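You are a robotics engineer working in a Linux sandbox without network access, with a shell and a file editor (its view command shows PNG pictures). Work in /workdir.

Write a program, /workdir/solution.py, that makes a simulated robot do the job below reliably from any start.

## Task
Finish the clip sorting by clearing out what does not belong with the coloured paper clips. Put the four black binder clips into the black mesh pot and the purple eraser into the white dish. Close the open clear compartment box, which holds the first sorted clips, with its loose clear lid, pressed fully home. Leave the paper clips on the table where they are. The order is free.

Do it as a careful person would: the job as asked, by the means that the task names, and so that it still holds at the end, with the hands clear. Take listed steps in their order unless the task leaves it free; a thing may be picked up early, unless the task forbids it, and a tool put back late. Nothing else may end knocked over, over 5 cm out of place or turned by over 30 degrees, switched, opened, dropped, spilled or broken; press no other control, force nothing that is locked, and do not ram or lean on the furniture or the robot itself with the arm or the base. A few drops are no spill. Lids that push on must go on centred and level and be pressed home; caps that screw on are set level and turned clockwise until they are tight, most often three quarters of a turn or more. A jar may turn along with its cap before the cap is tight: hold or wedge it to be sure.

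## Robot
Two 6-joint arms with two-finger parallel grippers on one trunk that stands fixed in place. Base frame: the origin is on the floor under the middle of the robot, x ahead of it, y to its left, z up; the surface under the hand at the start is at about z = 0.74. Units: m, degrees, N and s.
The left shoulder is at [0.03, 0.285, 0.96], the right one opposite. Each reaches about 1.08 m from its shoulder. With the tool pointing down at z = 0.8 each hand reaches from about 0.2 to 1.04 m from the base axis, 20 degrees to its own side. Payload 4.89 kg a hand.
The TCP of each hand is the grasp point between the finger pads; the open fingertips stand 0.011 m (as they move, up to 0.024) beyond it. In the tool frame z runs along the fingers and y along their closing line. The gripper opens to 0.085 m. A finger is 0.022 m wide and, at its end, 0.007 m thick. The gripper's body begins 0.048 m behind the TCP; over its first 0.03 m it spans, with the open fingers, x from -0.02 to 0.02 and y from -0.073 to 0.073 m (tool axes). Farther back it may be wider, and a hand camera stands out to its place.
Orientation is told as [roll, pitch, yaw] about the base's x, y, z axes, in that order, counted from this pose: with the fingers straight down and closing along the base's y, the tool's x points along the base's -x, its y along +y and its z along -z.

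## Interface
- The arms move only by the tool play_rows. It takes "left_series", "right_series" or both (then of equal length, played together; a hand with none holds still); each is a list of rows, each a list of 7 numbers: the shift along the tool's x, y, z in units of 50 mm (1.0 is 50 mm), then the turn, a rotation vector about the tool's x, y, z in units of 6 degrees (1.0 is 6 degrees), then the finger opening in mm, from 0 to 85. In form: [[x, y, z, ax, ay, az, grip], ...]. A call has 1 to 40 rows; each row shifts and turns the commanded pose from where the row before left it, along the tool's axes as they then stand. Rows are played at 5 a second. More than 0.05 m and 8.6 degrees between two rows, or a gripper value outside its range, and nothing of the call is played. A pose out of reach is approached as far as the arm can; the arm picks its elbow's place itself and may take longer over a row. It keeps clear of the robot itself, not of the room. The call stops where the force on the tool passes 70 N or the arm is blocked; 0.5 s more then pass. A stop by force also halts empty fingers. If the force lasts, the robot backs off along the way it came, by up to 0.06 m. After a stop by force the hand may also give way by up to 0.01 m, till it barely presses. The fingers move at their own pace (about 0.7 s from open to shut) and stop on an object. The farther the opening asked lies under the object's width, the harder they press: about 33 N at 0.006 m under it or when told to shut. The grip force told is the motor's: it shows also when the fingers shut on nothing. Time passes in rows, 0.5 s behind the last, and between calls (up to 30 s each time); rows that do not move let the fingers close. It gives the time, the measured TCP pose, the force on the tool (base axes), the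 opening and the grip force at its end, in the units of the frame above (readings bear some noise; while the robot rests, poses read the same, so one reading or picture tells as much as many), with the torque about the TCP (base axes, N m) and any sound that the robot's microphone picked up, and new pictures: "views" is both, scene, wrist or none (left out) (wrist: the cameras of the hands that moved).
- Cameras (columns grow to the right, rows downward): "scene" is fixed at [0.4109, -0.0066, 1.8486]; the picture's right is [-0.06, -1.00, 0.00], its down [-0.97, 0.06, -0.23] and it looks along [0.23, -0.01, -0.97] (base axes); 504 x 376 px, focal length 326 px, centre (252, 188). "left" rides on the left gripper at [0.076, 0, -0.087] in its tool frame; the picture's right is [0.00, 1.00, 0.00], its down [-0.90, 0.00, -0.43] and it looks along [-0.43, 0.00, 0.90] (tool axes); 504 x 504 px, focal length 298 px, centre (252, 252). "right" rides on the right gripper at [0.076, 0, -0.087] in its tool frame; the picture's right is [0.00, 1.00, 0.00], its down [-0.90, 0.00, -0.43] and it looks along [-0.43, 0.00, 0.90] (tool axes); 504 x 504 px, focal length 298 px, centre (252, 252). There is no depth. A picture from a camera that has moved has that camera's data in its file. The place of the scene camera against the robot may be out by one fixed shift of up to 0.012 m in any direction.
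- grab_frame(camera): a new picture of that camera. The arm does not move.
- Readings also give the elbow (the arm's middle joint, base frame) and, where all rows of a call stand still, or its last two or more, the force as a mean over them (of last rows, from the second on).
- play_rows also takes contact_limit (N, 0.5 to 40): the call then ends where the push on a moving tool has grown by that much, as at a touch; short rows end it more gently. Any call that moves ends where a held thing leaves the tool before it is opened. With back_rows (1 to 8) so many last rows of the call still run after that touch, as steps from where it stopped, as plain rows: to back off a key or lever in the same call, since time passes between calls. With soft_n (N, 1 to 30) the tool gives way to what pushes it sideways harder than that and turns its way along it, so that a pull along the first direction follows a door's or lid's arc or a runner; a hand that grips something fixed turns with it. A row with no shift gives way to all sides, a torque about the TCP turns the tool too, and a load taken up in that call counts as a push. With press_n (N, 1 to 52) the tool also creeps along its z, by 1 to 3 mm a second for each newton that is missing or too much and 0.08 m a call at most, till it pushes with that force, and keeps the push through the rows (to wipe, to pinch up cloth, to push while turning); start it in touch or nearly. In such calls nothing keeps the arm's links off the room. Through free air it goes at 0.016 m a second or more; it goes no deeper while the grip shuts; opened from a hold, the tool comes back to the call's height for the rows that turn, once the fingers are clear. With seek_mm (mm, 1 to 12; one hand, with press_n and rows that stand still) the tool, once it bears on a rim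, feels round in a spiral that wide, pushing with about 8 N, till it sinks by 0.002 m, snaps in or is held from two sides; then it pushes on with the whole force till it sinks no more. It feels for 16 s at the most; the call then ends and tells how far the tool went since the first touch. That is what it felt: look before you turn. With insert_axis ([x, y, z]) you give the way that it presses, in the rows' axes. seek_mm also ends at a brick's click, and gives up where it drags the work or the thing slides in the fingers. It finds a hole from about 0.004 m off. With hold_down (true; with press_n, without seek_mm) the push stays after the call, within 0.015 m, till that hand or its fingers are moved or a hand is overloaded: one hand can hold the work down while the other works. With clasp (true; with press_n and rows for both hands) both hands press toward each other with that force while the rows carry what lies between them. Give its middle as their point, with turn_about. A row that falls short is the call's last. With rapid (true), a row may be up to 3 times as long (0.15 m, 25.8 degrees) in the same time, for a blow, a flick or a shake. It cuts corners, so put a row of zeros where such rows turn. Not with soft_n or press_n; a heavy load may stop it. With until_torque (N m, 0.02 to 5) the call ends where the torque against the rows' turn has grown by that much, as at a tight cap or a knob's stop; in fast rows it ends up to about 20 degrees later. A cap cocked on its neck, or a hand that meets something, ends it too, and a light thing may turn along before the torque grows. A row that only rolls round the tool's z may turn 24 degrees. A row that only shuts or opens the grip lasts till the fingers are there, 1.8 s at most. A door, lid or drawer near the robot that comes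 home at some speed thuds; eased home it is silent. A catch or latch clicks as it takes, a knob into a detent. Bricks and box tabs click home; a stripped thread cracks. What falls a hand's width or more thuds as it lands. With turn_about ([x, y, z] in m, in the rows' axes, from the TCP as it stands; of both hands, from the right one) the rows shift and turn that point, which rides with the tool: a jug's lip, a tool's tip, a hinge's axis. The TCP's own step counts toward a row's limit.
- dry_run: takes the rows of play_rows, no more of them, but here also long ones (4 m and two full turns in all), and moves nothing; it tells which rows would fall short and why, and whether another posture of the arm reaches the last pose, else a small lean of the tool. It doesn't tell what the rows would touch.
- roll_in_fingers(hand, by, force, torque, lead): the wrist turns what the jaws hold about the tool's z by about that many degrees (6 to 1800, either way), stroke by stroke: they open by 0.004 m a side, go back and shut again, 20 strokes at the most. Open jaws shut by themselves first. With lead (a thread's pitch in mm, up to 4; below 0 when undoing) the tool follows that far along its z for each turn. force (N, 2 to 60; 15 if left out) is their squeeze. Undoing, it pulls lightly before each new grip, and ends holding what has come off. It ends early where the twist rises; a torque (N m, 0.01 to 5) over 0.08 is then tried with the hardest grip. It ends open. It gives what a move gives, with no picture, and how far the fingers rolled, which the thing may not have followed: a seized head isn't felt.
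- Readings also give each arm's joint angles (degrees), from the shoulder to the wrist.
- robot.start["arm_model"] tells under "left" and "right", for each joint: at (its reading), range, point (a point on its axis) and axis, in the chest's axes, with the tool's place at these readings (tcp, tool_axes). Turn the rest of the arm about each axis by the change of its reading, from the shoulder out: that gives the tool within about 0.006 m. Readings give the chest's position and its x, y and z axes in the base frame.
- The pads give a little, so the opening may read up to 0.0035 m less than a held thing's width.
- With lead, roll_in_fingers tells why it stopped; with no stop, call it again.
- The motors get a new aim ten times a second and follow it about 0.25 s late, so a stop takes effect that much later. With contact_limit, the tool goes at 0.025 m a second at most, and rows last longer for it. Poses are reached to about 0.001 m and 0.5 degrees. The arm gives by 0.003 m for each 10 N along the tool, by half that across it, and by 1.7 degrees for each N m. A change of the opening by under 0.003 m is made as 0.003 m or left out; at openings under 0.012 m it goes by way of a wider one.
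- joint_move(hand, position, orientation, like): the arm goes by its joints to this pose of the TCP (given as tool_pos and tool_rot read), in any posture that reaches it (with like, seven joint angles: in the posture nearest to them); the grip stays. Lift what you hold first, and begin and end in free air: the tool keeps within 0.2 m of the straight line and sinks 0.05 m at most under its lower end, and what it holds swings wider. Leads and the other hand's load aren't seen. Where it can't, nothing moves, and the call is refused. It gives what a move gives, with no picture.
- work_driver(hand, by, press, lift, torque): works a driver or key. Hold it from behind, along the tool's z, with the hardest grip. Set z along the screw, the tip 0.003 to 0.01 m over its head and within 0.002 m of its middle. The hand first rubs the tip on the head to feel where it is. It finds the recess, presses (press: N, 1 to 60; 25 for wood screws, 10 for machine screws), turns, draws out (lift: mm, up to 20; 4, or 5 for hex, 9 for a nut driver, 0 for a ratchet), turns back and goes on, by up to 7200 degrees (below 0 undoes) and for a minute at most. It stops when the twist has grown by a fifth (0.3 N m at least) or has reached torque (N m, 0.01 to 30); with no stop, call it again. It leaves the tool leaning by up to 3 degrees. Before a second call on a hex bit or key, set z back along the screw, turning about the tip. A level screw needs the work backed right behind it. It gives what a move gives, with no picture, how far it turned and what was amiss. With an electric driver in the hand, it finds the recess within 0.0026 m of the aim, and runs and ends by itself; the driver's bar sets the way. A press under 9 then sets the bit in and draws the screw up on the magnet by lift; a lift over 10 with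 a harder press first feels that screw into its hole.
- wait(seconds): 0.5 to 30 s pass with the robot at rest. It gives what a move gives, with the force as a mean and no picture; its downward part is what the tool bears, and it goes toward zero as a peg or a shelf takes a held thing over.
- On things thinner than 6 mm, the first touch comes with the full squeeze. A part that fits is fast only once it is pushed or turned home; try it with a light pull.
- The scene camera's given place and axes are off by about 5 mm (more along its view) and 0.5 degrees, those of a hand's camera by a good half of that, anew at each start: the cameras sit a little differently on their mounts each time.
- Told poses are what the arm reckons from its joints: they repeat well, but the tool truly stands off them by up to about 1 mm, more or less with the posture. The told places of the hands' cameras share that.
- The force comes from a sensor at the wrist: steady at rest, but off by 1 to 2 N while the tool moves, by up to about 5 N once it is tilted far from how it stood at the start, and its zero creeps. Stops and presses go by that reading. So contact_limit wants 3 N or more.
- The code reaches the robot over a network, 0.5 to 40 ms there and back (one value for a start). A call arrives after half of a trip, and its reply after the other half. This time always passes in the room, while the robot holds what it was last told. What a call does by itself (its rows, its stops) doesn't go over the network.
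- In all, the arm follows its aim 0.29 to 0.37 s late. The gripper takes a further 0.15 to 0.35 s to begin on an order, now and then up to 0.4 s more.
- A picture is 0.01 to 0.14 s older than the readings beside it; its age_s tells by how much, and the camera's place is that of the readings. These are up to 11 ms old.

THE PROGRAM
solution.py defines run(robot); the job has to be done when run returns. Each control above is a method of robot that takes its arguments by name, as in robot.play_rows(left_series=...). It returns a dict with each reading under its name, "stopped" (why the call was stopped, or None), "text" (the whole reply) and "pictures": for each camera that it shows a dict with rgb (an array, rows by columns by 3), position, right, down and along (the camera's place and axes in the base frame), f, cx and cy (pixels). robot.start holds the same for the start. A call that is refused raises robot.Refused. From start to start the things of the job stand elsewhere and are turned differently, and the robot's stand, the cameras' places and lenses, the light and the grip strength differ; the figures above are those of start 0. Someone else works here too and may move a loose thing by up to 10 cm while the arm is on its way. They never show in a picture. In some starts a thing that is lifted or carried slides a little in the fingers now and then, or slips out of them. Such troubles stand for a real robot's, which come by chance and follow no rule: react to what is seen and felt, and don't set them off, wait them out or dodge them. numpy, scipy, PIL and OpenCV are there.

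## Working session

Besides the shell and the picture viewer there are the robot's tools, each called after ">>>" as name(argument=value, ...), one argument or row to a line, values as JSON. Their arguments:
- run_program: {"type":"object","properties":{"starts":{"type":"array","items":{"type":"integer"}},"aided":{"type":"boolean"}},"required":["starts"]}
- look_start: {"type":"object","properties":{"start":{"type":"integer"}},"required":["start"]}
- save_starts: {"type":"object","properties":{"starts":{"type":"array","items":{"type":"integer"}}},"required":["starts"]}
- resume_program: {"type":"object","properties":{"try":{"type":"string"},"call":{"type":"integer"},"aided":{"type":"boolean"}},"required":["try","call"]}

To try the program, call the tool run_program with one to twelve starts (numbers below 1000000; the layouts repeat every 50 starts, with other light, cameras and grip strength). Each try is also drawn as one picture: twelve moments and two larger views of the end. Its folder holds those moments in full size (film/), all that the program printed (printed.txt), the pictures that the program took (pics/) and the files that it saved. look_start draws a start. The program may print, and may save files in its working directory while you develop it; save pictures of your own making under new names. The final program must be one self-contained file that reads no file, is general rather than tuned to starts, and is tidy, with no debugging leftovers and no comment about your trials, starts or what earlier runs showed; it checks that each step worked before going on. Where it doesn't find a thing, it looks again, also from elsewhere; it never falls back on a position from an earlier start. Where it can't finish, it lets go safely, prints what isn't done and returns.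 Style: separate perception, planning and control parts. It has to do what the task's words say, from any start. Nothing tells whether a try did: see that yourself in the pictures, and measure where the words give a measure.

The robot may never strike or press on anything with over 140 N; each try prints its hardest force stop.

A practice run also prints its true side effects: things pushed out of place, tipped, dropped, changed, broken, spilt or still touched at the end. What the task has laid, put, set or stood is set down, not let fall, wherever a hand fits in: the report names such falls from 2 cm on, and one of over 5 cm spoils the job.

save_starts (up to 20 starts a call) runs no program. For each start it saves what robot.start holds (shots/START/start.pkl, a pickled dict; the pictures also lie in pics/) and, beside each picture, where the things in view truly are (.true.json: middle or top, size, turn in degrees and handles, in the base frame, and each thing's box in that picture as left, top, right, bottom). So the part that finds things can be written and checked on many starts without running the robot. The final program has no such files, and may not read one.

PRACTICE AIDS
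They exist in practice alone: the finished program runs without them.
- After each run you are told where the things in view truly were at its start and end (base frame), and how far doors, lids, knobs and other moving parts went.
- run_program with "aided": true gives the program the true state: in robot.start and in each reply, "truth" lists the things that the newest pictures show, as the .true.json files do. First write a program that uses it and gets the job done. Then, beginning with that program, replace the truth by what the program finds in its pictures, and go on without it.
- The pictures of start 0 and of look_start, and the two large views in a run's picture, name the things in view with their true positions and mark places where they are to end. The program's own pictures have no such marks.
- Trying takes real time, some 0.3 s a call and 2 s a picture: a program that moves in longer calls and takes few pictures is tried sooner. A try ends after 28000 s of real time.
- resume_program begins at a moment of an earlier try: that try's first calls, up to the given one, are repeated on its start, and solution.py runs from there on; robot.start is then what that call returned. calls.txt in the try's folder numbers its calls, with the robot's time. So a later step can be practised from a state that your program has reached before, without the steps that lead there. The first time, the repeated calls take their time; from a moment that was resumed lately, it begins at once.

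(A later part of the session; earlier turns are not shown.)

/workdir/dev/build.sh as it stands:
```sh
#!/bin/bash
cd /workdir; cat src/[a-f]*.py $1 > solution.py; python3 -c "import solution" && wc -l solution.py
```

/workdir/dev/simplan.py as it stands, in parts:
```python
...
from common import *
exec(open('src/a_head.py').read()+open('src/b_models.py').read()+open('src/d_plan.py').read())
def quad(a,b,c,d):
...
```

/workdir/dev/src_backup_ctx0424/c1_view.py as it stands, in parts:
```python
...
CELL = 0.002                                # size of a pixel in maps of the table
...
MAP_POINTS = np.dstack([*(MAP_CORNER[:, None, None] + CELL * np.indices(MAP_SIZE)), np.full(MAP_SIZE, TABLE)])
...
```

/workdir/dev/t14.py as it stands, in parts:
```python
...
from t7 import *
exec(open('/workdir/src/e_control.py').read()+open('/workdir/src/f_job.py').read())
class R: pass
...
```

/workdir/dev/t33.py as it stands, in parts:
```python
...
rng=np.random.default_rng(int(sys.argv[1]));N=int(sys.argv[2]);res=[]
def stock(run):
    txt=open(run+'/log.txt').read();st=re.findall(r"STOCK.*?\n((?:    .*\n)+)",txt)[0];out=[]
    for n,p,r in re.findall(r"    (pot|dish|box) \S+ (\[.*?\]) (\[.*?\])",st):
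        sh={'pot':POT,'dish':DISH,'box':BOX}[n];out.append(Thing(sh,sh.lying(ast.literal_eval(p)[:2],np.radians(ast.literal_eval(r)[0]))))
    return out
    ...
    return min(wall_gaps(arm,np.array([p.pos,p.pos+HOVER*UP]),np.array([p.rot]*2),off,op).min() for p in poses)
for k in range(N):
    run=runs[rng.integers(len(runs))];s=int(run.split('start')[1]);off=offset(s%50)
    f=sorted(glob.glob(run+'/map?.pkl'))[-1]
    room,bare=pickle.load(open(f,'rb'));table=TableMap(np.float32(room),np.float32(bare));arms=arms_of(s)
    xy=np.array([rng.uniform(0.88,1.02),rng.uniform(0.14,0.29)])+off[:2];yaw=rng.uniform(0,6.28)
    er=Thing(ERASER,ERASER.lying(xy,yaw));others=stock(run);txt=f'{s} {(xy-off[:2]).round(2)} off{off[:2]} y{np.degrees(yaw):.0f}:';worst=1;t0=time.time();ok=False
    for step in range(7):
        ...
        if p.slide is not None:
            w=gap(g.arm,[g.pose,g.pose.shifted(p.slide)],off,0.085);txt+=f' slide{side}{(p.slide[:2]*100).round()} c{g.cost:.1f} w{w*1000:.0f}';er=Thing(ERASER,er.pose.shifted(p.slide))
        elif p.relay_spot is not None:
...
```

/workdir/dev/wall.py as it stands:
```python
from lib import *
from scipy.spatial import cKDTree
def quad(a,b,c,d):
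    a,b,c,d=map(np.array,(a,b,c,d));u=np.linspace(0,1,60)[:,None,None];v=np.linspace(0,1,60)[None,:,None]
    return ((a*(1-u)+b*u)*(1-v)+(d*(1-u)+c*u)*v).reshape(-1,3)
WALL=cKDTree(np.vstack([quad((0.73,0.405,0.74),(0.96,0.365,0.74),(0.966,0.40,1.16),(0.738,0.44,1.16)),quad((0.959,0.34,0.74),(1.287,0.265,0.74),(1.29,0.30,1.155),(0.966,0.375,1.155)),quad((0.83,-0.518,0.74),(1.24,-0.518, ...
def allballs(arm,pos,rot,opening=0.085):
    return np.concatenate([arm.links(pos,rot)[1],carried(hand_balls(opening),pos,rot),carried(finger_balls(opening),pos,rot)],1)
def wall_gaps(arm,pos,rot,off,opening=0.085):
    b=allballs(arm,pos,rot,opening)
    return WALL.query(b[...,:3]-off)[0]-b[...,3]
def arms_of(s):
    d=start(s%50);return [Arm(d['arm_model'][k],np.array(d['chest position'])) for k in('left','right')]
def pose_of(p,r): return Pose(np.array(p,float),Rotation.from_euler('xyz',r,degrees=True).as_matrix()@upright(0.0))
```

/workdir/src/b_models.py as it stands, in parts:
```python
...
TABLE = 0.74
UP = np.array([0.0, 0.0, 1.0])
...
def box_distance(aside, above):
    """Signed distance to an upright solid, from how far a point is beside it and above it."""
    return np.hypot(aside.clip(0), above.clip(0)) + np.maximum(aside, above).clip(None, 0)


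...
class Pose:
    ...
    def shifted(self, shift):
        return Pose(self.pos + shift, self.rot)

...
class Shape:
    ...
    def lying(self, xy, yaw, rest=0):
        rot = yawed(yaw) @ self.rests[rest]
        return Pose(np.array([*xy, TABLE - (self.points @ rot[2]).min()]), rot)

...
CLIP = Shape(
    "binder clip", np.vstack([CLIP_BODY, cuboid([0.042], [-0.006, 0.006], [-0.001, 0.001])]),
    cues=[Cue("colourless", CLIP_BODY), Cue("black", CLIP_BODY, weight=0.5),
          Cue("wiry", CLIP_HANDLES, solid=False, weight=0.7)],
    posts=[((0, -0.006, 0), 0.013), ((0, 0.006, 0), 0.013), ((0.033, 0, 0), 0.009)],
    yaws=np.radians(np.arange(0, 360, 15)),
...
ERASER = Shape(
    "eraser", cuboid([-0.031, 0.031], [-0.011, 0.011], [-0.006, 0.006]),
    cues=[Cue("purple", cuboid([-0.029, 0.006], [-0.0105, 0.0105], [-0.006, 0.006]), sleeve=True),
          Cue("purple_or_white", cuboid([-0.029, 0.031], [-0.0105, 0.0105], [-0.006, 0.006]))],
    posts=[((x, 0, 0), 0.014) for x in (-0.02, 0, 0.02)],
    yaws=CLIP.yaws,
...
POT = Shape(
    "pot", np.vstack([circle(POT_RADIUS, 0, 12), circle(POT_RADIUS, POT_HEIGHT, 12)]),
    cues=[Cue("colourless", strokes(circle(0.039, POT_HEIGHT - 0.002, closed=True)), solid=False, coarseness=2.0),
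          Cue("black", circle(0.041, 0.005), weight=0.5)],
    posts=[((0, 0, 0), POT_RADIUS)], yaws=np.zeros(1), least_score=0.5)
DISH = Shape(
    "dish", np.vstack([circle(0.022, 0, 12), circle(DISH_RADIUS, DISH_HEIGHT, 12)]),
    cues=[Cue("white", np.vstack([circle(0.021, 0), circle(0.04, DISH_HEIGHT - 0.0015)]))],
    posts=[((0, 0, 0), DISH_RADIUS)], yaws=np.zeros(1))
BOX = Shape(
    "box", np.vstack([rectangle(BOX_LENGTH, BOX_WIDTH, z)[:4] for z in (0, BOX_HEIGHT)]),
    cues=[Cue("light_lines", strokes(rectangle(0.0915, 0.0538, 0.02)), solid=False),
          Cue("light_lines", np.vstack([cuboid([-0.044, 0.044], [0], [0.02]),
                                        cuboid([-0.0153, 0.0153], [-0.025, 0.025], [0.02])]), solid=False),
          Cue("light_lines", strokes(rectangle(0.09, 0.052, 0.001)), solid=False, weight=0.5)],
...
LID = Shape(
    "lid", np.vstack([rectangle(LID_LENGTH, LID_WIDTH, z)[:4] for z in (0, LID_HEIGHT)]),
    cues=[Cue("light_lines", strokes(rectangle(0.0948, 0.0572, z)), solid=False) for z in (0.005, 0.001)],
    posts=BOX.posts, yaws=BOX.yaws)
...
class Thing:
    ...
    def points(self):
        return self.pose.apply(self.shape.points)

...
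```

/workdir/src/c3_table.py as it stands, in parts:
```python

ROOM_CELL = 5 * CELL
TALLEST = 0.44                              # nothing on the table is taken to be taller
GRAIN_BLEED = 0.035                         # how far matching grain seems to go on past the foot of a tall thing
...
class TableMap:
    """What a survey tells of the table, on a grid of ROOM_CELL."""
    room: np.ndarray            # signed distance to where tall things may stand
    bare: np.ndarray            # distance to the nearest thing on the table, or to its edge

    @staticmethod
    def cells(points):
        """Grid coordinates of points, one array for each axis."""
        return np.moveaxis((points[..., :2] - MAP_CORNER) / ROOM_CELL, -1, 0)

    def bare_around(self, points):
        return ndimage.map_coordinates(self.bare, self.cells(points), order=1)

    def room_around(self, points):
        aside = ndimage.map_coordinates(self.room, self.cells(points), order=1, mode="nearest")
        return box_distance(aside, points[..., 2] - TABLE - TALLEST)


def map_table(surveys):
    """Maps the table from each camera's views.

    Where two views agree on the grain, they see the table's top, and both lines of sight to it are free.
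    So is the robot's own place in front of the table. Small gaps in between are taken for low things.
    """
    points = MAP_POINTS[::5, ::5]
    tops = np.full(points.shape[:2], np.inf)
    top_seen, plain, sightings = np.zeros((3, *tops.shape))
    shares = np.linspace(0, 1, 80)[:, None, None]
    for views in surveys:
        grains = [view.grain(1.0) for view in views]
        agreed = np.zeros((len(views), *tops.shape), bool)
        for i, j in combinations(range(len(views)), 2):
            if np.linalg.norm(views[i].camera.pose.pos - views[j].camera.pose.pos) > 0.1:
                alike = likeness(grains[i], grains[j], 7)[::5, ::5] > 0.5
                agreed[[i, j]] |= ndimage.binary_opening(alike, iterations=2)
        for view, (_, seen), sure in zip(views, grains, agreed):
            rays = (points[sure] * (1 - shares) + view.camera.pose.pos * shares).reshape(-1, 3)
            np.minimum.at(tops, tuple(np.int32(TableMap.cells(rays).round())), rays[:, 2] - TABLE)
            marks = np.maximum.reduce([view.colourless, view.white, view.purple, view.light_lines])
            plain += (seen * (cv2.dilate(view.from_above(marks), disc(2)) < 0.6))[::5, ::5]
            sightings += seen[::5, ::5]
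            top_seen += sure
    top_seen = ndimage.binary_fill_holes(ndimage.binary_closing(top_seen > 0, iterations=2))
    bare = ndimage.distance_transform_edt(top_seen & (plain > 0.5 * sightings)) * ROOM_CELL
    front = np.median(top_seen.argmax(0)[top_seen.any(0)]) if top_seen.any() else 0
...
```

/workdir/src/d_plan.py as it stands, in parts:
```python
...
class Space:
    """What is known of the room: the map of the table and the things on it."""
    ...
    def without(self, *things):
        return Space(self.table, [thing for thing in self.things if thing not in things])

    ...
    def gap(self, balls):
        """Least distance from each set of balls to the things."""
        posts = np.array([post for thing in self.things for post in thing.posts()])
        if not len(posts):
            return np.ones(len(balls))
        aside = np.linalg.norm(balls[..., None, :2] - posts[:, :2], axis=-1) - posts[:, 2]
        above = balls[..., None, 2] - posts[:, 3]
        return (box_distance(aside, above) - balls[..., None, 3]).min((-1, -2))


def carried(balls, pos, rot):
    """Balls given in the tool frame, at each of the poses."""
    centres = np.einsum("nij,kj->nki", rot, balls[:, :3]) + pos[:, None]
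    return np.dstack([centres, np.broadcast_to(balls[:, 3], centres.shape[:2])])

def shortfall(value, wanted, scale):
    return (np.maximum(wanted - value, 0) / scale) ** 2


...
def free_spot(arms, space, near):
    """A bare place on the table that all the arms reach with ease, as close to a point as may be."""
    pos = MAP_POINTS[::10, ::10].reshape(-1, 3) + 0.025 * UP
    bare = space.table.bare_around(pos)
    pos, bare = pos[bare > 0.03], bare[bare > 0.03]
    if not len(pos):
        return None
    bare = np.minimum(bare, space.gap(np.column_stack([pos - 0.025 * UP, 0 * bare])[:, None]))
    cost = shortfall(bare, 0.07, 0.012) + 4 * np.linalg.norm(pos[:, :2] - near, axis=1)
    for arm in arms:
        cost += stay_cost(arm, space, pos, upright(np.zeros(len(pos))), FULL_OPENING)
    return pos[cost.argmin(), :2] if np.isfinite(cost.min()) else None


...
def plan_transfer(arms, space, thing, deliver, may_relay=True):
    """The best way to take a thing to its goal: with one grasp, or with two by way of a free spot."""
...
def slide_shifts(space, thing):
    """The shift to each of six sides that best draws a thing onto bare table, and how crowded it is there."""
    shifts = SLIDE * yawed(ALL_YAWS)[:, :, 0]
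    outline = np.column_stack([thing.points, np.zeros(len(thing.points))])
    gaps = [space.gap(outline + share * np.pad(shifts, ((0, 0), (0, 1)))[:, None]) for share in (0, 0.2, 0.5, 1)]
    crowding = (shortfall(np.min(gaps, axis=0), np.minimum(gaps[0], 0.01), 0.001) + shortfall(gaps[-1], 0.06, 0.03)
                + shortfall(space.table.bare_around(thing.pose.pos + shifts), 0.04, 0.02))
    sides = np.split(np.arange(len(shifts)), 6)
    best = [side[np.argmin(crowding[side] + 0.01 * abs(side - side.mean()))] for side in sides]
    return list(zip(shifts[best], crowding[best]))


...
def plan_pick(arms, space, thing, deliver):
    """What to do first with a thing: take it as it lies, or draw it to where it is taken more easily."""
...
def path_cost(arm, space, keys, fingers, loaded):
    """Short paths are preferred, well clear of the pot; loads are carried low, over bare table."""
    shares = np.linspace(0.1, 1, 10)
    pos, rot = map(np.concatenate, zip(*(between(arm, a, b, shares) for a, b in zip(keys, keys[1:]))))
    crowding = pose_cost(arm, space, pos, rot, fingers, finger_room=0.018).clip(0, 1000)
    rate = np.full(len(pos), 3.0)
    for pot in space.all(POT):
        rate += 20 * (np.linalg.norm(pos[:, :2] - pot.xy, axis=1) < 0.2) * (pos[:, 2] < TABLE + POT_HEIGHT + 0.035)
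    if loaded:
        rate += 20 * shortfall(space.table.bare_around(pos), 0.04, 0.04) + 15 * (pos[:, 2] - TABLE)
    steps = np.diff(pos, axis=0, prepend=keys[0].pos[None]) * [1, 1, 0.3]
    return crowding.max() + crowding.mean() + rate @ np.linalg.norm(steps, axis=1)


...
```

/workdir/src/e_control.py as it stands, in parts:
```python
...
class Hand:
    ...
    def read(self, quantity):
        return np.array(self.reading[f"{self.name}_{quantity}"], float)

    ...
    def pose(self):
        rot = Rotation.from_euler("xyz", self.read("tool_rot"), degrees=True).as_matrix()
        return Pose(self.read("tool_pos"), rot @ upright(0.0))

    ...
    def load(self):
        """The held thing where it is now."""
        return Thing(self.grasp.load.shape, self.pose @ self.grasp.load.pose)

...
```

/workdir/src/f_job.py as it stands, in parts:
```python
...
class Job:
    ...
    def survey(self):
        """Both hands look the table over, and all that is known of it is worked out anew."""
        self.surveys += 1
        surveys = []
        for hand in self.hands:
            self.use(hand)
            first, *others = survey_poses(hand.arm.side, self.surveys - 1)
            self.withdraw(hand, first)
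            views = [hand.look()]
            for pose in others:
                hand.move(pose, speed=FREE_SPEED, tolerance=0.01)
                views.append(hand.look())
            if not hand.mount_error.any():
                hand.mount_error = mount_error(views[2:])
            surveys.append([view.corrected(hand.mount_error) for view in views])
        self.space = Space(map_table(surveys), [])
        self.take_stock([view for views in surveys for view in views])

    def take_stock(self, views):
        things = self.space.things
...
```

View /workdir/view/g.png

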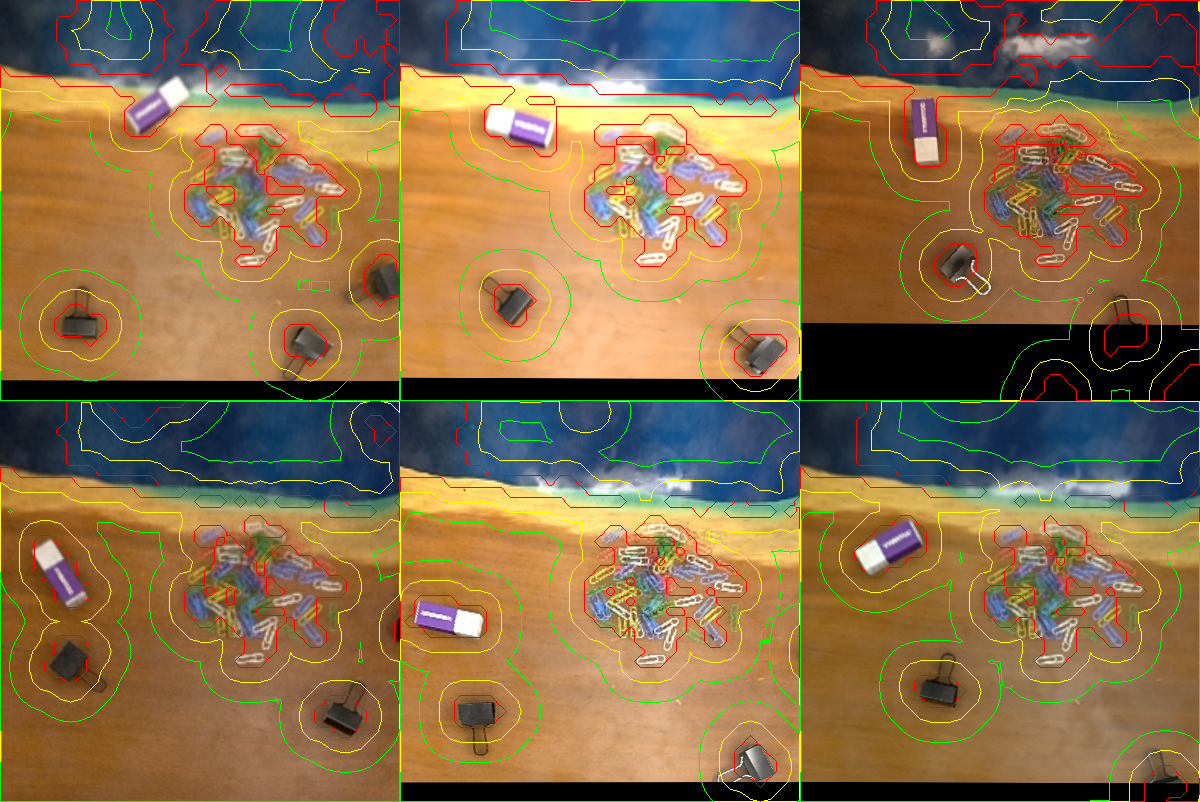

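```bash
cd /workdir && python3 - <<'E'
def sub(path, old, new):
    s=open(path).read()
    assert s.count(old)==1,(path,old,s.count(old))
    open(path,'w').write(s.replace(old,new))
sub('src/c3_table.py','''ROOM_CELL = 5 * CELL
''','''ROOM_CELL, ROOM_POINTS = 5 * CELL, MAP_POINTS[::5, ::5]
''')
sub('src/c3_table.py','''    bare: np.ndarray            # distance to the nearest thing on the table, or to its edge
''','''    bare: np.ndarray            # distance to the nearest untracked thing on the table, or to its edge
''')
sub('src/c3_table.py','''    def bare_around(self, points):
''','''    def unmark(self, things):
        """Leaves out what is tracked by itself."""
        free = self.bare > 0
        for *xy, radius, _ in (post for thing in things for post in thing.posts()):
            free |= np.linalg.norm(ROOM_POINTS[..., :2] - xy, axis=2) < radius + 0.012
        self.bare = ndimage.distance_transform_edt(free) * ROOM_CELL

    def bare_around(self, points):
''')
sub('src/c3_table.py','''    points = MAP_POINTS[::5, ::5]
    tops = np.full(points.shape[:2], np.inf)
''','''    tops = np.full(ROOM_POINTS.shape[:2], np.inf)
''')
sub('src/c3_table.py','rays = (points[sure] *','rays = (ROOM_POINTS[sure] *')
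sub('src/d_plan.py','''        return (box_distance(aside, above) - balls[..., None, 3]).min((-1, -2))
''','''        return (box_distance(aside, above) - balls[..., None, 3]).min((-1, -2))

    def bare_under(self, points):
        """Distance from the spot under each point to anything on the table, or to its edge."""
        spots = np.column_stack([points[:, :2], np.tile([TABLE, 0], (len(points), 1))])
        return np.minimum(self.table.bare_around(points), self.gap(spots[:, None]))
''')
sub('src/d_plan.py','''    bare = space.table.bare_around(pos)
    pos, bare = pos[bare > 0.03], bare[bare > 0.03]
    if not len(pos):
        return None
    bare = np.minimum(bare, space.gap(np.column_stack([pos - 0.025 * UP, 0 * bare])[:, None]))
    cost = shortfall(bare, 0.07, 0.012) + 4''','''    pos = pos[space.bare_under(pos) > 0.03]
    if not len(pos):
        return None
    cost = shortfall(space.bare_under(pos), 0.07, 0.012) + 4''')
sub('src/d_plan.py','shortfall(space.table.bare_around(pos), 0.04, 0.04)','shortfall(space.bare_under(pos).clip(0), 0.04, 0.04)')
sub('src/d_plan.py','''    outline = np.column_stack([thing.points, np.zeros(len(thing.points))])
    gaps = [space.gap(outline + share * np.pad(shifts, ((0, 0), (0, 1)))[:, None]) for share in (0, 0.2, 0.5, 1)]
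    crowding = (shortfall(np.min(gaps, axis=0), np.minimum(gaps[0], 0.01), 0.001) + shortfall(gaps[-1], 0.06, 0.03)
                + shortfall(space.table.bare_around(thing.pose.pos + shifts), 0.04, 0.02))
''','''    shares = np.linspace(0, 1, 6)[:, None]
    tracks = np.pad(shares[..., None] * shifts, ((0, 0), (0, 0), (0, 1)))[:, :, None]
    gaps = [space.gap(np.pad(thing.points, ((0, 0), (0, 1))) + track) for track in tracks]
    posts = np.array(thing.posts())
    bare = (space.table.bare_around(posts + tracks) - posts[:, 2]).min(2)
    crowding = (shortfall(np.min(gaps, axis=0), np.minimum(gaps[0], 0.01), 0.001) + shortfall(gaps[-1], 0.06, 0.03)
                + shortfall(bare, np.minimum(0.06 * shares, 0.03), 0.004).max(0))
''')
sub('src/f_job.py','''        self.take_stock([view for views in surveys for view in views])
''','''        self.take_stock([view for views in surveys for view in views])
        self.space.table.unmark(self.space.things)
''')
E
python3 - <<'E'
s=open('/workdir/dev/t33.py').read()
s=s.replace('''def stock(run):''','''def stock(run,names='pot|dish|box',k=0):''').replace('txt)[0];out=[]','txt)[k];out=[]').replace('r"    (pot|dish|box) \\S+','r"    ("+names+r") \\S+').replace("'box':BOX}","'box':BOX,'eraser':ERASER,'binder clip':CLIP,'lid':LID}")
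s=s.replace("f=sorted(glob.glob(run+'/map?.pkl'))[-1]","f=run+'/map1.pkl'").replace("arms=arms_of(s)\n","arms=arms_of(s);table.unmark(stock(run,'pot|dish|box|eraser|binder clip|lid'))\n")
s=s.replace("rng.uniform(0.14,0.29)","rng.uniform(0.14,0.25)")
s=s.replace("    er=Thing(ERASER,ERASER.lying(xy,yaw));","    if pile(Thing(ERASER,ERASER.lying(xy,yaw)),off)<0.015: continue\n    er=Thing(ERASER,ERASER.lying(xy,yaw));")
s=s.replace("for k in range(N):","""PILE=np.array([(0.985,0.095),(0.945,0.105),(0.915,0.115),(0.895,0.10),(0.885,0.08),(0.86,0.06),(0.995,0.05),(0.965,0.085)])
def pile(t,off):
    P=np.array(t.posts());return (np.linalg.norm(P[:,None,:2]-off[:2]-PILE,axis=2)-P[:,2:3]).min()
for k in range(N):""")
s=s.replace("w{w*1000:.0f}';er=Thing(ERASER,er.pose.shifted(p.slide))","w{w*1000:.0f} pile{1000*min(pile(Thing(ERASER,er.pose.shifted(p.slide*q)),off) for q in np.linspace(0,1,9)):.0f}';er=Thing(ERASER,er.pose.shifted(p.slide))")
open('/workdir/dev/t33.py','w').write(s)
E
cd /workdir; (timeout 560 python3 dev/t33.py 1 110 > /tmp/a1.txt 2>&1 &  timeout 560 python3 dev/t33.py 2 110 > /tmp/a2.txt 2>&1; wait); grep -hE "slide|<<<|min|Error" /tmp/a1.txt /tmp/a2.txt; wc -l /tmp/a?.txt
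```

```text
75 [0.98 0.21] off[0. 0.] y155: slideL[-6. -3.] c0.8 w64 pile51 relayL62 c1.3 w73 takeR22 c0.7+0.2 w58 11s 
75 [1.01 0.22] off[0. 0.] y180: slideL[-6. -3.] c1.3 w80 pile61 slideL[-6. -3.] c0.3 w72 pile36 takeR22 c1.4+0.0 w94 7s 
76 [0.98 0.16] off[ 0.   -0.05] y141: slideL[-6.  4.] c0.6 w56 pile41 takeR62 c3.0+0.1 w76 3s 
70 [1.01 0.2 ] off[ 0.   -0.05] y278: slideL[-6. -3.] c1.3 w80 pile35 takeR62 c3.7+0.1 w113 3s 
120 [0.94 0.24] off[ 0.   -0.05] y114: slideL[-6. -3.] c0.8 w65 pile68 takeR62 c1.9+0.1 w87 4s 
122 [0.97 0.22] off[ 0.   -0.05] y59: slideL[-6. -3.] c0.8 w80 pile46 takeR22 c1.3+0.0 w99 3s 
121 [1.01 0.18] off[0. 0.] y272: slideL[-7.  0.] c0.8 w70 pile38 takeL62 c3.6+0.5 w37 1s 
79 [0.95 0.2 ] off[0. 0.] y172: slideL[-6. -3.] c0.5 w81 pile40 takeR22 c2.6+0.0 w137 4s 
min [0.035 0.037 0.043 0.045 0.046 0.046 0.05  0.05 ] ok 1.0 steps 0.44660194174757284
70 [1.01 0.19] off[ 0.   -0.05] y250: slideL[-7. -2.] c0.9 w72 pile31 takeR22 c3.4+0.0 w157 3s 
70 [0.98 0.19] off[ 0.   -0.05] y323: slideL[-7. -2.] c0.8 w78 pile33 takeR62 c2.0+0.2 w116 3s 
70 [0.97 0.2 ] off[ 0.   -0.05] y347: slideL[-6. -3.] c0.5 w75 pile36 takeR22 c1.8+0.0 w120 3s 
70 [0.98 0.2 ] off[ 0.   -0.05] y15: slideL[-6. -3.] c0.8 w93 pile45 takeR22 c1.0+0.0 w131 2s 
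76 [1.02 0.21] off[ 0.   -0.05] y348: slideL[-7. -1.] c7.5 w74 pile73 slideL[-6. -3.] c0.5 w77 pile39 takeR22 c1.1+0.0 w130 5s 
76 [1.  0.2] off[ 0.   -0.05] y257: slideL[-6. -3.] c0.9 w64 pile31 takeR22 c3.7+0.0 w86 3s 
73 [1.01 0.17] off[0.   0.05] y257: slideL[-6.  4.] c0.6 w55 pile44 relayL22 c0.6 w72 takeR62 c1.0+1.0 w116 18s 
72 [0.98 0.17] off[ 0.   -0.05] y175: slideL[-7. -1.] c0.5 w77 pile33 takeR22 c1.3+0.0 w128 2s 
120 [0.99 0.21] off[ 0.   -0.05] y102: slideL[-6. -3.] c1.0 w60 pile35 takeR62 c2.7+0.1 w116 4s 
120 [0.97 0.19] off[ 0.   -0.05] y88: slideL[-7. -2.] c0.5 w77 pile30 takeR62 c2.4+0.1 w100 4s 
76 [0.95 0.17] off[ 0.   -0.05] y158: slideL[-7.  0.] c0.5 w83 pile32 takeR62 c1.7+0.1 w105 3s 
119 [1.01 0.17] off[0.05 0.  ] y340: slideL[-6. -3.] c5.2 w73 pile23 relayL22 c2.0 w75 takeR22 c0.0+0.1 w77 5s 
120 [1.01 0.19] off[ 0.   -0.05] y237: slideL[-7. -2.] c0.8 w71 pile32 takeR22 c2.0+0.0 w156 1s 
70 [0.96 0.21] off[ 0.   -0.05] y175: slideL[-6. -3.] c0.8 w88 pile52 takeR22 c1.3+0.0 w121 2s 
72 [1.01 0.17] off[ 0.   -0.05] y59: slideL[-7.  0.] c1.4 w63 pile24 takeR22 c1.9+0.0 w98 1s 
77 [1.02 0.23] off[ 0.   -0.05] y186: slideL[-7. -1.] c2.3 w54 pile93 slideL[-6. -3.] c0.8 w77 pile71 takeR22 c1.0+0.0 w120 2s 
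min [0.027 0.028 0.034 0.042 0.042 0.042 0.044 0.047] ok 1.0 steps 0.52
  104 /tmp/a1.txt
  101 /tmp/a2.txt
  205 total
```

```bash
cd /workdir && cat > dev/t35.py <<'E'
from wall import *
import pickle,ast,re
def stock(run,names='pot|dish|box|eraser|binder clip|lid',k=0):
    txt=open(run+'/log.txt').read();st=re.findall(r"STOCK.*?\n((?:    .*\n)+)",txt)[k];out=[]
    for n,p,r in re.findall(r"    ("+names+r") \S+ (\[.*?\]) (\[.*?\])",st):
        sh={'pot':POT,'dish':DISH,'box':BOX,'eraser':ERASER,'binder clip':CLIP,'lid':LID}[n];out.append(Thing(sh,sh.lying(ast.literal_eval(p)[:2],np.radians(ast.literal_eval(r)[0]))))
    return out
rng=np.random.default_rng(0)
for run in ['runs/025_start113','runs/025_start117','runs/025_start120','runs/025_start122']:
    s=int(run.split('start')[1]);arms=arms_of(s)
    room,bare=pickle.load(open(run+'/map1.pkl','rb'));table=TableMap(np.float32(room),np.float32(bare));things=stock(run);table.unmark(things)
    things=[t for t in things if t.shape in (POT,DISH,BOX)];pot=things[0]
    for a in np.radians(np.arange(0,360,45)):
        d=np.array([np.cos(a),np.sin(a)]);clip=Thing(CLIP,CLIP.lying(pot.xy+0.058*d,a+np.pi/2*rng.choice([-1,0,1])))
        sp=Space(table,things+[clip]);p=plan_pick(arms,sp,clip,into_pot);q=plan_transfer(arms,sp,clip,into_pot)
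        print(s,round(np.degrees(a)),'bare %.3f'%table.bare_around(clip.pose.pos[None])[0],'direct %.1f'%q.cost,'chosen %.1f'%p.cost,None if p.slide is None else round(np.degrees(np.arctan2(p.slide[1],p.slide[0]))%360),'crowd',np.round(sorted(c for _,c in slide_shifts(sp.without(clip),clip))[:2],1))
E
python3 dev/t35.py
```

```text
113 0 bare 0.017 direct inf chosen 6.5 60 crowd [0.  0.1]
113 45 bare 0.057 direct 0.6 chosen 0.6 None crowd [0. 0.]
113 90 bare 0.089 direct 0.6 chosen 0.6 None crowd [0. 0.]
113 135 bare 0.108 direct inf chosen 5.4 90 crowd [0. 0.]
113 180 bare 0.090 direct inf chosen 5.4 142 crowd [0. 0.]
113 225 bare 0.046 direct inf chosen 5.4 172 crowd [0. 0.]
113 270 bare 0.027 direct inf chosen 22.8 172 crowd [17.3 20.5]
113 315 bare 0.006 direct inf chosen 21.9 7 crowd [15.9 40.4]
117 0 bare 0.015 direct inf chosen 31.5 98 crowd [25.9 61.4]
117 45 bare 0.055 direct inf chosen 5.4 82 crowd [0. 0.]
117 90 bare 0.096 direct 0.6 chosen 0.6 None crowd [0. 0.]
117 135 bare 0.121 direct inf chosen 5.4 180 crowd [0. 0.]
117 180 bare 0.128 direct 0.6 chosen 0.6 None crowd [0. 0.]
117 225 bare 0.111 direct 0.6 chosen 0.6 None crowd [0. 0.]
117 270 bare 0.070 direct inf chosen 5.5 225 crowd [0. 0.]
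117 315 bare 0.029 direct inf chosen 11.0 225 crowd [ 5.5 11.3]
120 0 bare 0.077 direct 0.6 chosen 0.6 None crowd [0. 0.]
120 45 bare 0.104 direct 0.6 chosen 0.6 None crowd [0. 0.]
120 90 bare 0.103 direct 0.6 chosen 0.6 None crowd [0. 0.]
120 135 bare 0.063 direct inf chosen 5.5 90 crowd [0.  1.2]
120 180 bare 0.047 direct inf chosen 6.9 90 crowd [1.5 6.6]
120 225 bare 0.018 direct inf chosen 11.2 248 crowd [ 5.7 31.7]
120 270 bare 0.002 direct inf chosen 20.0 0 crowd [13.8 15.2]
120 315 bare 0.039 direct inf chosen 8.9 0 crowd [0. 0.]
122 0 bare 0.100 direct 0.6 chosen 0.6 None crowd [0. 0.]
122 45 bare 0.100 direct inf chosen 5.9 120 crowd [0. 0.]
122 90 bare 0.125 direct 0.6 chosen 0.6 None crowd [0. 0.]
122 135 bare 0.140 direct inf chosen 5.4 90 crowd [0. 0.]
122 180 bare 0.099 direct inf chosen 5.5 202 crowd [0. 0.]
122 225 bare 0.058 direct inf chosen 5.5 172 crowd [0.  0.7]
122 270 bare 0.041 direct inf chosen 10.5 0 crowd [4.8 6. ]
122 315 bare 0.058 direct inf chosen 7.1 7 crowd [0.  4.2]
```

```bash
cd /workdir && dev/build.sh /tmp/x.py
```

```text
1770 solution.py
```

>>> run_program(
  starts=[176,170,126,127],
  aided=true,
)

```text
start 176: the program ran to its end; ended at 189 s after 74 calls; force stops 0; side effects: none; picture: runs/027_start176/film.png
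truly, at the start (base frame, m): compartment box middle [0.49, 0.053, 0.75], turned -90.0 degrees; binder clip middle [0.833, -0.118, 0.748], turned 23.0 degrees; pen pot middle [0.604, -0.379, 0.789], turned -176.0 degrees; binder clip middle [0.765, -0.048, 0.748], turned 58.0 degrees; binder clip middle [0.809, 0.17, 0.748], turned -92.0 degrees; binder clip middle [0.61, -0.033, 0.748], turned -130.0 degrees; eraser middle [1.012, 0.095, 0.746], turned -55.0 degrees; weighing dish middle [0.949, -0.289, 0.752], turned 39.0 degrees; paper clip middle [0.503, 0.08, 0.743], turned -90.0 degrees; paper clip middle [0.477, 0.081, 0.743], turned -90.0 degrees; paper clip middle [0.503, 0.019, 0.743], turned -90.0 degrees; paper clip middle [0.477, 0.019, 0.743], turned -90.0 degrees; tare key middle [0.718, -0.375, 0.757], slid to -0.0 (shut 0.0, open 0.002); power key middle [0.718, -0.295, 0.757], slid to -0.0 (shut 0.0, open 0.002); box lid middle [0.54, -0.11, 0.743], turned -90.0 degrees; paper clip middle [0.862, 0.0, 0.741], turned -85.0 degrees
truly, at the end (base frame, m): compartment box middle [0.49, 0.053, 0.75], turned -90.0 degrees; binder clip middle [0.833, -0.118, 0.748], turned 23.0 degrees; pen pot middle [0.604, -0.379, 0.789], turned -176.0 degrees; binder clip middle [0.765, -0.048, 0.748], turned 58.0 degrees; binder clip middle [0.809, 0.17, 0.748], turned -92.0 degrees; binder clip middle [0.61, -0.033, 0.748], turned -130.0 degrees; eraser middle [0.949, -0.289, 0.762], turned -105.0 degrees; weighing dish middle [0.949, -0.289, 0.752], turned 39.0 degrees
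truly, parts that move: tare key slides from 0 (shut) to 2 (open) mm: -0 at the start, -0 to -0 on the way, -0 at the end; power key slides from 0 (shut) to 2 (open) mm: -0 at the start, -0 to -0 on the way, -0 at the end; blue-edged board turns from 4 (shut) to -50 (open) degrees: 0 at the start, 0 to 0 on the way, 0 at the end; wide cable flap turns from 0 (shut) to 100 (open) degrees: -0 at the start, -0 to -0 on the way, -0 at the end; narrow cable flap turns from 0 (shut) to 100 (open) degrees: -0 at the start, -0 to -0 on the way, -0 at the end
Not done: the box is not closed; binder clips not known to be in the pot: 4.

start 170: the program ran to its end; ended at 193 s after 75 calls; force stops 0; side effects: none; picture: runs/027_start170/film.png
truly, at the start (base frame, m): compartment box middle [0.49, 0.053, 0.75], turned -90.0 degrees; binder clip middle [0.844, -0.208, 0.748], turned -5.0 degrees; pen pot middle [0.535, -0.365, 0.789], turned -174.0 degrees; binder clip middle [0.775, -0.098, 0.748], turned -41.0 degrees; binder clip middle [0.823, 0.147, 0.748], turned -40.0 degrees; binder clip middle [0.673, -0.047, 0.748], turned -94.0 degrees; eraser middle [0.989, 0.131, 0.746], turned 74.0 degrees; weighing dish middle [0.877, -0.327, 0.752], turned 85.0 degrees; paper clip middle [0.503, 0.08, 0.743], turned -90.0 degrees; power key middle [0.718, -0.295, 0.757], slid to -0.0 (shut 0.0, open 0.002); paper clip middle [0.477, 0.081, 0.743], turned -90.0 degrees; paper clip middle [0.503, 0.019, 0.743], turned -90.0 degrees; tare key middle [0.718, -0.375, 0.757], slid to -0.0 (shut 0.0, open 0.002); paper clip middle [0.477, 0.019, 0.743], turned -90.0 degrees; box lid middle [0.54, -0.11, 0.743], turned -90.0 degrees; counting scale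 middle [0.76, -0.335, 0.751], turned -90.0 degrees
truly, at the end (base frame, m): compartment box middle [0.49, 0.053, 0.75], turned -90.0 degrees; binder clip middle [0.844, -0.208, 0.748], turned -5.0 degrees; pen pot middle [0.535, -0.365, 0.789], turned -174.0 degrees; binder clip middle [0.775, -0.098, 0.748], turned -41.0 degrees; binder clip middle [0.823, 0.147, 0.748], turned -40.0 degrees; binder clip middle [0.673, -0.047, 0.748], turned -94.0 degrees; eraser middle [0.88, -0.328, 0.762], turned -30.0 degrees; weighing dish middle [0.88, -0.328, 0.752], turned 85.0 degrees
truly, parts that move: power key slides from 0 (shut) to 2 (open) mm: -0 at the start, -0 to -0 on the way, -0 at the end; tare key slides from 0 (shut) to 2 (open) mm: -0 at the start, -0 to -0 on the way, -0 at the end; blue-edged board turns from 4 (shut) to -50 (open) degrees: 0 at the start, 0 to 0 on the way, 0 at the end
Not done: the box is not closed; binder clips not known to be in the pot: 4.

start 126: the program ran to its end; ended at 187 s after 73 calls; force stops 0; side effects: none; picture: runs/027_start126/film.png
truly, at the start (base frame, m): compartment box middle [0.49, 0.053, 0.75], turned -90.0 degrees; binder clip middle [0.833, -0.118, 0.748], turned 23.0 degrees; pen pot middle [0.604, -0.379, 0.789], turned -176.0 degrees; binder clip middle [0.765, -0.048, 0.748], turned 58.0 degrees; binder clip middle [0.809, 0.17, 0.748], turned -92.0 degrees; binder clip middle [0.61, -0.033, 0.748], turned -130.0 degrees; eraser middle [1.012, 0.095, 0.746], turned -55.0 degrees; weighing dish middle [0.949, -0.289, 0.752], turned 39.0 degrees; paper clip middle [0.503, 0.08, 0.743], turned -90.0 degrees; paper clip middle [0.477, 0.081, 0.743], turned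 -90.0 degrees; paper clip middle [0.503, 0.019, 0.743], turned -90.0 degrees; paper clip middle [0.477, 0.019, 0.743], turned -90.0 degrees; power key middle [0.718, -0.295, 0.757], slid to -0.0 (shut 0.0, open 0.002); tare key middle [0.718, -0.375, 0.757], slid to -0.0 (shut 0.0, open 0.002); box lid middle [0.54, -0.11, 0.743], turned -90.0 degrees; counting scale middle [0.76, -0.335, 0.751], turned -90.0 degrees
truly, at the end (base frame, m): compartment box middle [0.49, 0.053, 0.75], turned -90.0 degrees; binder clip middle [0.833, -0.118, 0.748], turned 23.0 degrees; pen pot middle [0.604, -0.379, 0.789], turned -176.0 degrees; binder clip middle [0.765, -0.048, 0.748], turned 58.0 degrees; binder clip middle [0.809, 0.17, 0.748], turned -92.0 degrees; binder clip middle [0.61, -0.033, 0.748], turned -130.0 degrees; eraser middle [0.949, -0.288, 0.761], turned -111.0 degrees; weighing dish middle [0.95, -0.288, 0.752], turned 40.0 degrees
truly, parts that move: power key slides from 0 (shut) to 2 (open) mm: -0 at the start, -0 to -0 on the way, -0 at the end; tare key slides from 0 (shut) to 2 (open) mm: -0 at the start, -0 to -0 on the way, -0 at the end; blue-edged board turns from 4 (shut) to -50 (open) degrees: 0 at the start, 0 to 0 on the way, 0 at the end; wide cable flap turns from 0 (shut) to 100 (open) degrees: -0 at the start, -0 to -0 on the way, -0 at the end
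Not done: the box is not closed; binder clips not known to be in the pot: 4.

start 127: the program ran to its end; ended at 302 s after 118 calls; force stops 0; side effects: none; picture: runs/027_start127/film.png
truly, at the start (base frame, m): compartment box middle [0.49, 0.053, 0.75], turned -90.0 degrees; binder clip middle [0.859, -0.157, 0.748], turned 142.0 degrees; pen pot middle [0.537, -0.208, 0.789], turned 96.0 degrees; binder clip middle [0.787, -0.069, 0.748], turned -30.0 degrees; binder clip middle [0.812, 0.107, 0.748], turned 140.0 degrees; binder clip middle [0.657, -0.031, 0.748], turned -108.0 degrees; eraser middle [0.97, 0.151, 0.746], turned 102.0 degrees; weighing dish middle [0.976, -0.258, 0.752], turned -112.0 degrees; paper clip middle [0.503, 0.081, 0.743], turned -90.0 degrees; paper clip middle [0.477, 0.081, 0.743], turned -90.0 degrees; power key middle [0.718, -0.295, 0.757], slid to -0.0 (shut 0.0, open 0.002); tare key middle [0.718, -0.375, 0.757], slid to -0.0 (shut 0.0, open 0.002); paper clip middle [0.503, 0.019, 0.743], turned -90.0 degrees; paper clip middle [0.477, 0.019, 0.743], turned -90.0 degrees; box lid middle [0.54, -0.11, 0.743], turned -90.0 degrees; counting scale middle [0.76, -0.335, 0.751], turned -90.0 degrees
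truly, at the end (base frame, m): compartment box middle [0.49, 0.053, 0.75], turned -90.0 degrees; binder clip middle [0.859, -0.157, 0.748], turned 142.0 degrees; pen pot middle [0.537, -0.208, 0.789], turned 96.0 degrees; binder clip middle [0.787, -0.069, 0.748], turned -30.0 degrees; binder clip middle [0.812, 0.107, 0.748], turned 140.0 degrees; binder clip middle [0.657, -0.031, 0.748], turned -108.0 degrees; eraser middle [0.979, -0.258, 0.763], turned 7.0 degrees; weighing dish middle [0.979, -0.257, 0.752], turned -112.0 degrees
truly, parts that move: power key slides from 0 (shut) to 2 (open) mm: -0 at the start, -0 to -0 on the way, -0 at the end; tare key slides from 0 (shut) to 2 (open) mm: -0 at the start, -0 to -0 on the way, -0 at the end; blue-edged board turns from 4 (shut) to -50 (open) degrees: 0 at the start, 0 to 0 on the way, 0 at the end; wide cable flap turns from 0 (shut) to 100 (open) degrees: -0 at the start, -0 to -0 on the way, -0 at the end
Looking again, since the fingertips did not come down on the eraser.
Not done: the box is not closed; binder clips not known to be in the pot: 4.
```

```bash
cd /workdir && sed -n '/STOCK/,$p' runs/027_start127/log.txt | grep -E "plan_pick|SLID|find_again|SETBACK|truth eraser|contact|    eraser" | cut -c1-200
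```

```text
    eraser 0.98 [0.9708, 0.1512, 0.746] [101.8, 0.0, 0.0] 
plan_pick eraser 0.98 [0.9708, 0.1512, 0.746] [101.8, 0.0, 0.0] -> side 1.0 w0.0 c0.5/-0.4 axis[ 0.32  0.32 -0.89] relay None slide [-0.06467157 -0.02678784  0.        ] 3.5s
      truth eraser [0.97, 0.151, 0.746] 102.0 0
find_again eraser 0.98 [0.9701, 0.1508, 0.746] [101.5, 0.0, 0.0] moved [-0.7 -0.5  0. ] 0.1s
  #45 t114.8 l rows18 {'contact_limit': 3} [0.9682, 0.1475, 0.768] [0.3, -27.0, 44.6] w0.0 F[-1.8, 0.2, 0.5] M[-0.06, -0.16, -0.05]  
SETBACK the fingertips did not come down on the eraser
    eraser 0.98 [0.8866, 0.1562, 0.746] [103.2, 0.0, 0.0] 
plan_pick eraser 0.98 [0.8866, 0.1562, 0.746] [103.2, 0.0, 0.0] -> side 1.0 w0.0 c0.8/0.3 axis[ 0.57  0.15 -0.81] relay None slide [-0.035       0.06062178  0.        ] 4.0s
      truth eraser [0.886, 0.156, 0.746] 103.0 0
find_again eraser 0.94 [0.8863, 0.155, 0.746] [103.1, 0.0, 0.0] moved [-0.3 -1.2  0. ] 0.1s
  #87 t226.0 l rows18 {'contact_limit': 3} [0.8805, 0.1531, 0.778] [0.0, -36.3, 15.3] w0.0 F[-1.8, -0.2, 0.8] M[-0.01, -0.17, 0.01] stopped in row 13 (left hand): the force on the tool changed by as m
  #89 t231.8 l rows22 {'contact_limit': 15} [0.8457, 0.2134, 0.7779] [-0.1, -36.4, 15.2] w0.0 F[-1.5, -1.6, 3.4] M[0.04, -0.16, 0.04]  
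SLID to eraser 0.98 [0.8514, 0.2153, 0.746] [103.1, 0.0, 0.0]
plan_pick eraser 0.98 [0.8514, 0.2153, 0.746] [103.1, 0.0, 0.0] -> side 1.0 w0.0 c0.8/-0.9 axis[ 0.57  0.15 -0.81] relay None slide [-7.00000000e-02  8.57252759e-18  0.00000000e+00] 4.0s
      truth eraser [0.851, 0.216, 0.746] 103.0 0
find_again eraser 0.95 [0.8516, 0.2152, 0.746] [101.9, 0.0, 0.0] moved [ 0.2 -0.1  0. ] 0.1s
  #95 t245.7 l rows18 {'contact_limit': 3} [0.8459, 0.2141, 0.778] [0.2, -35.8, 13.7] w0.0 F[-1.7, -0.5, 1.3] M[0.03, -0.11, 0.05] stopped in row 12 (left hand): the force on the tool changed by as mu
  #97 t251.3 l rows21 {'contact_limit': 15} [0.7765, 0.214, 0.778] [0.1, -36.0, 13.7] w0.0 F[-0.1, -0.1, 4.7] M[0.03, -0.14, 0.02]  
SLID to eraser 0.98 [0.7821, 0.2151, 0.746] [101.9, 0.0, 0.0]
plan_pick eraser 0.98 [0.7821, 0.2151, 0.746] [101.9, 0.0, 0.0] -> side -1.0 w0.022 c1.1/1.2 axis[-0.1   0.49 -0.87] relay None slide None 0.2s
      truth eraser [0.782, 0.216, 0.746] 103.0 0
find_again eraser 0.98 [0.7819, 0.2142, 0.746] [103.1, 0.0, 0.0] moved [-0.2 -0.9  0. ] 0.1s
  #104 t272.9 r rows14 {'contact_limit': 4.0} [0.7839, 0.208, 0.7678] [-0.3, -30.1, 103.3] w0.0381 F[1.4, -0.7, -0.5] M[0.11, 0.16, 0.1]  
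      truth eraser [0.782, 0.216, 0.79] 104.0 0
      truth eraser [0.979, -0.255, 0.797] 8.0 1
find_again dish 0.99 [0.9767, -0.2581, 0.74] [0.0, 0.0, 0.0] moved [ 0.6 -0.5  0. ] 0.0s
  #113 t291.2 r rows9 {'contact_limit': 3} [0.971, -0.2583, 0.7864] [-0.3, -30.1, 7.6] w0.0219 F[-2.1, 0.4, 0.2] M[-0.05, -0.24, 0.01]  
      truth eraser [0.979, -0.258, 0.763] 7.0 1
```

```bash
cd /workdir && dev/build.sh dev/trace.py
```

```text
1752 solution.py
```

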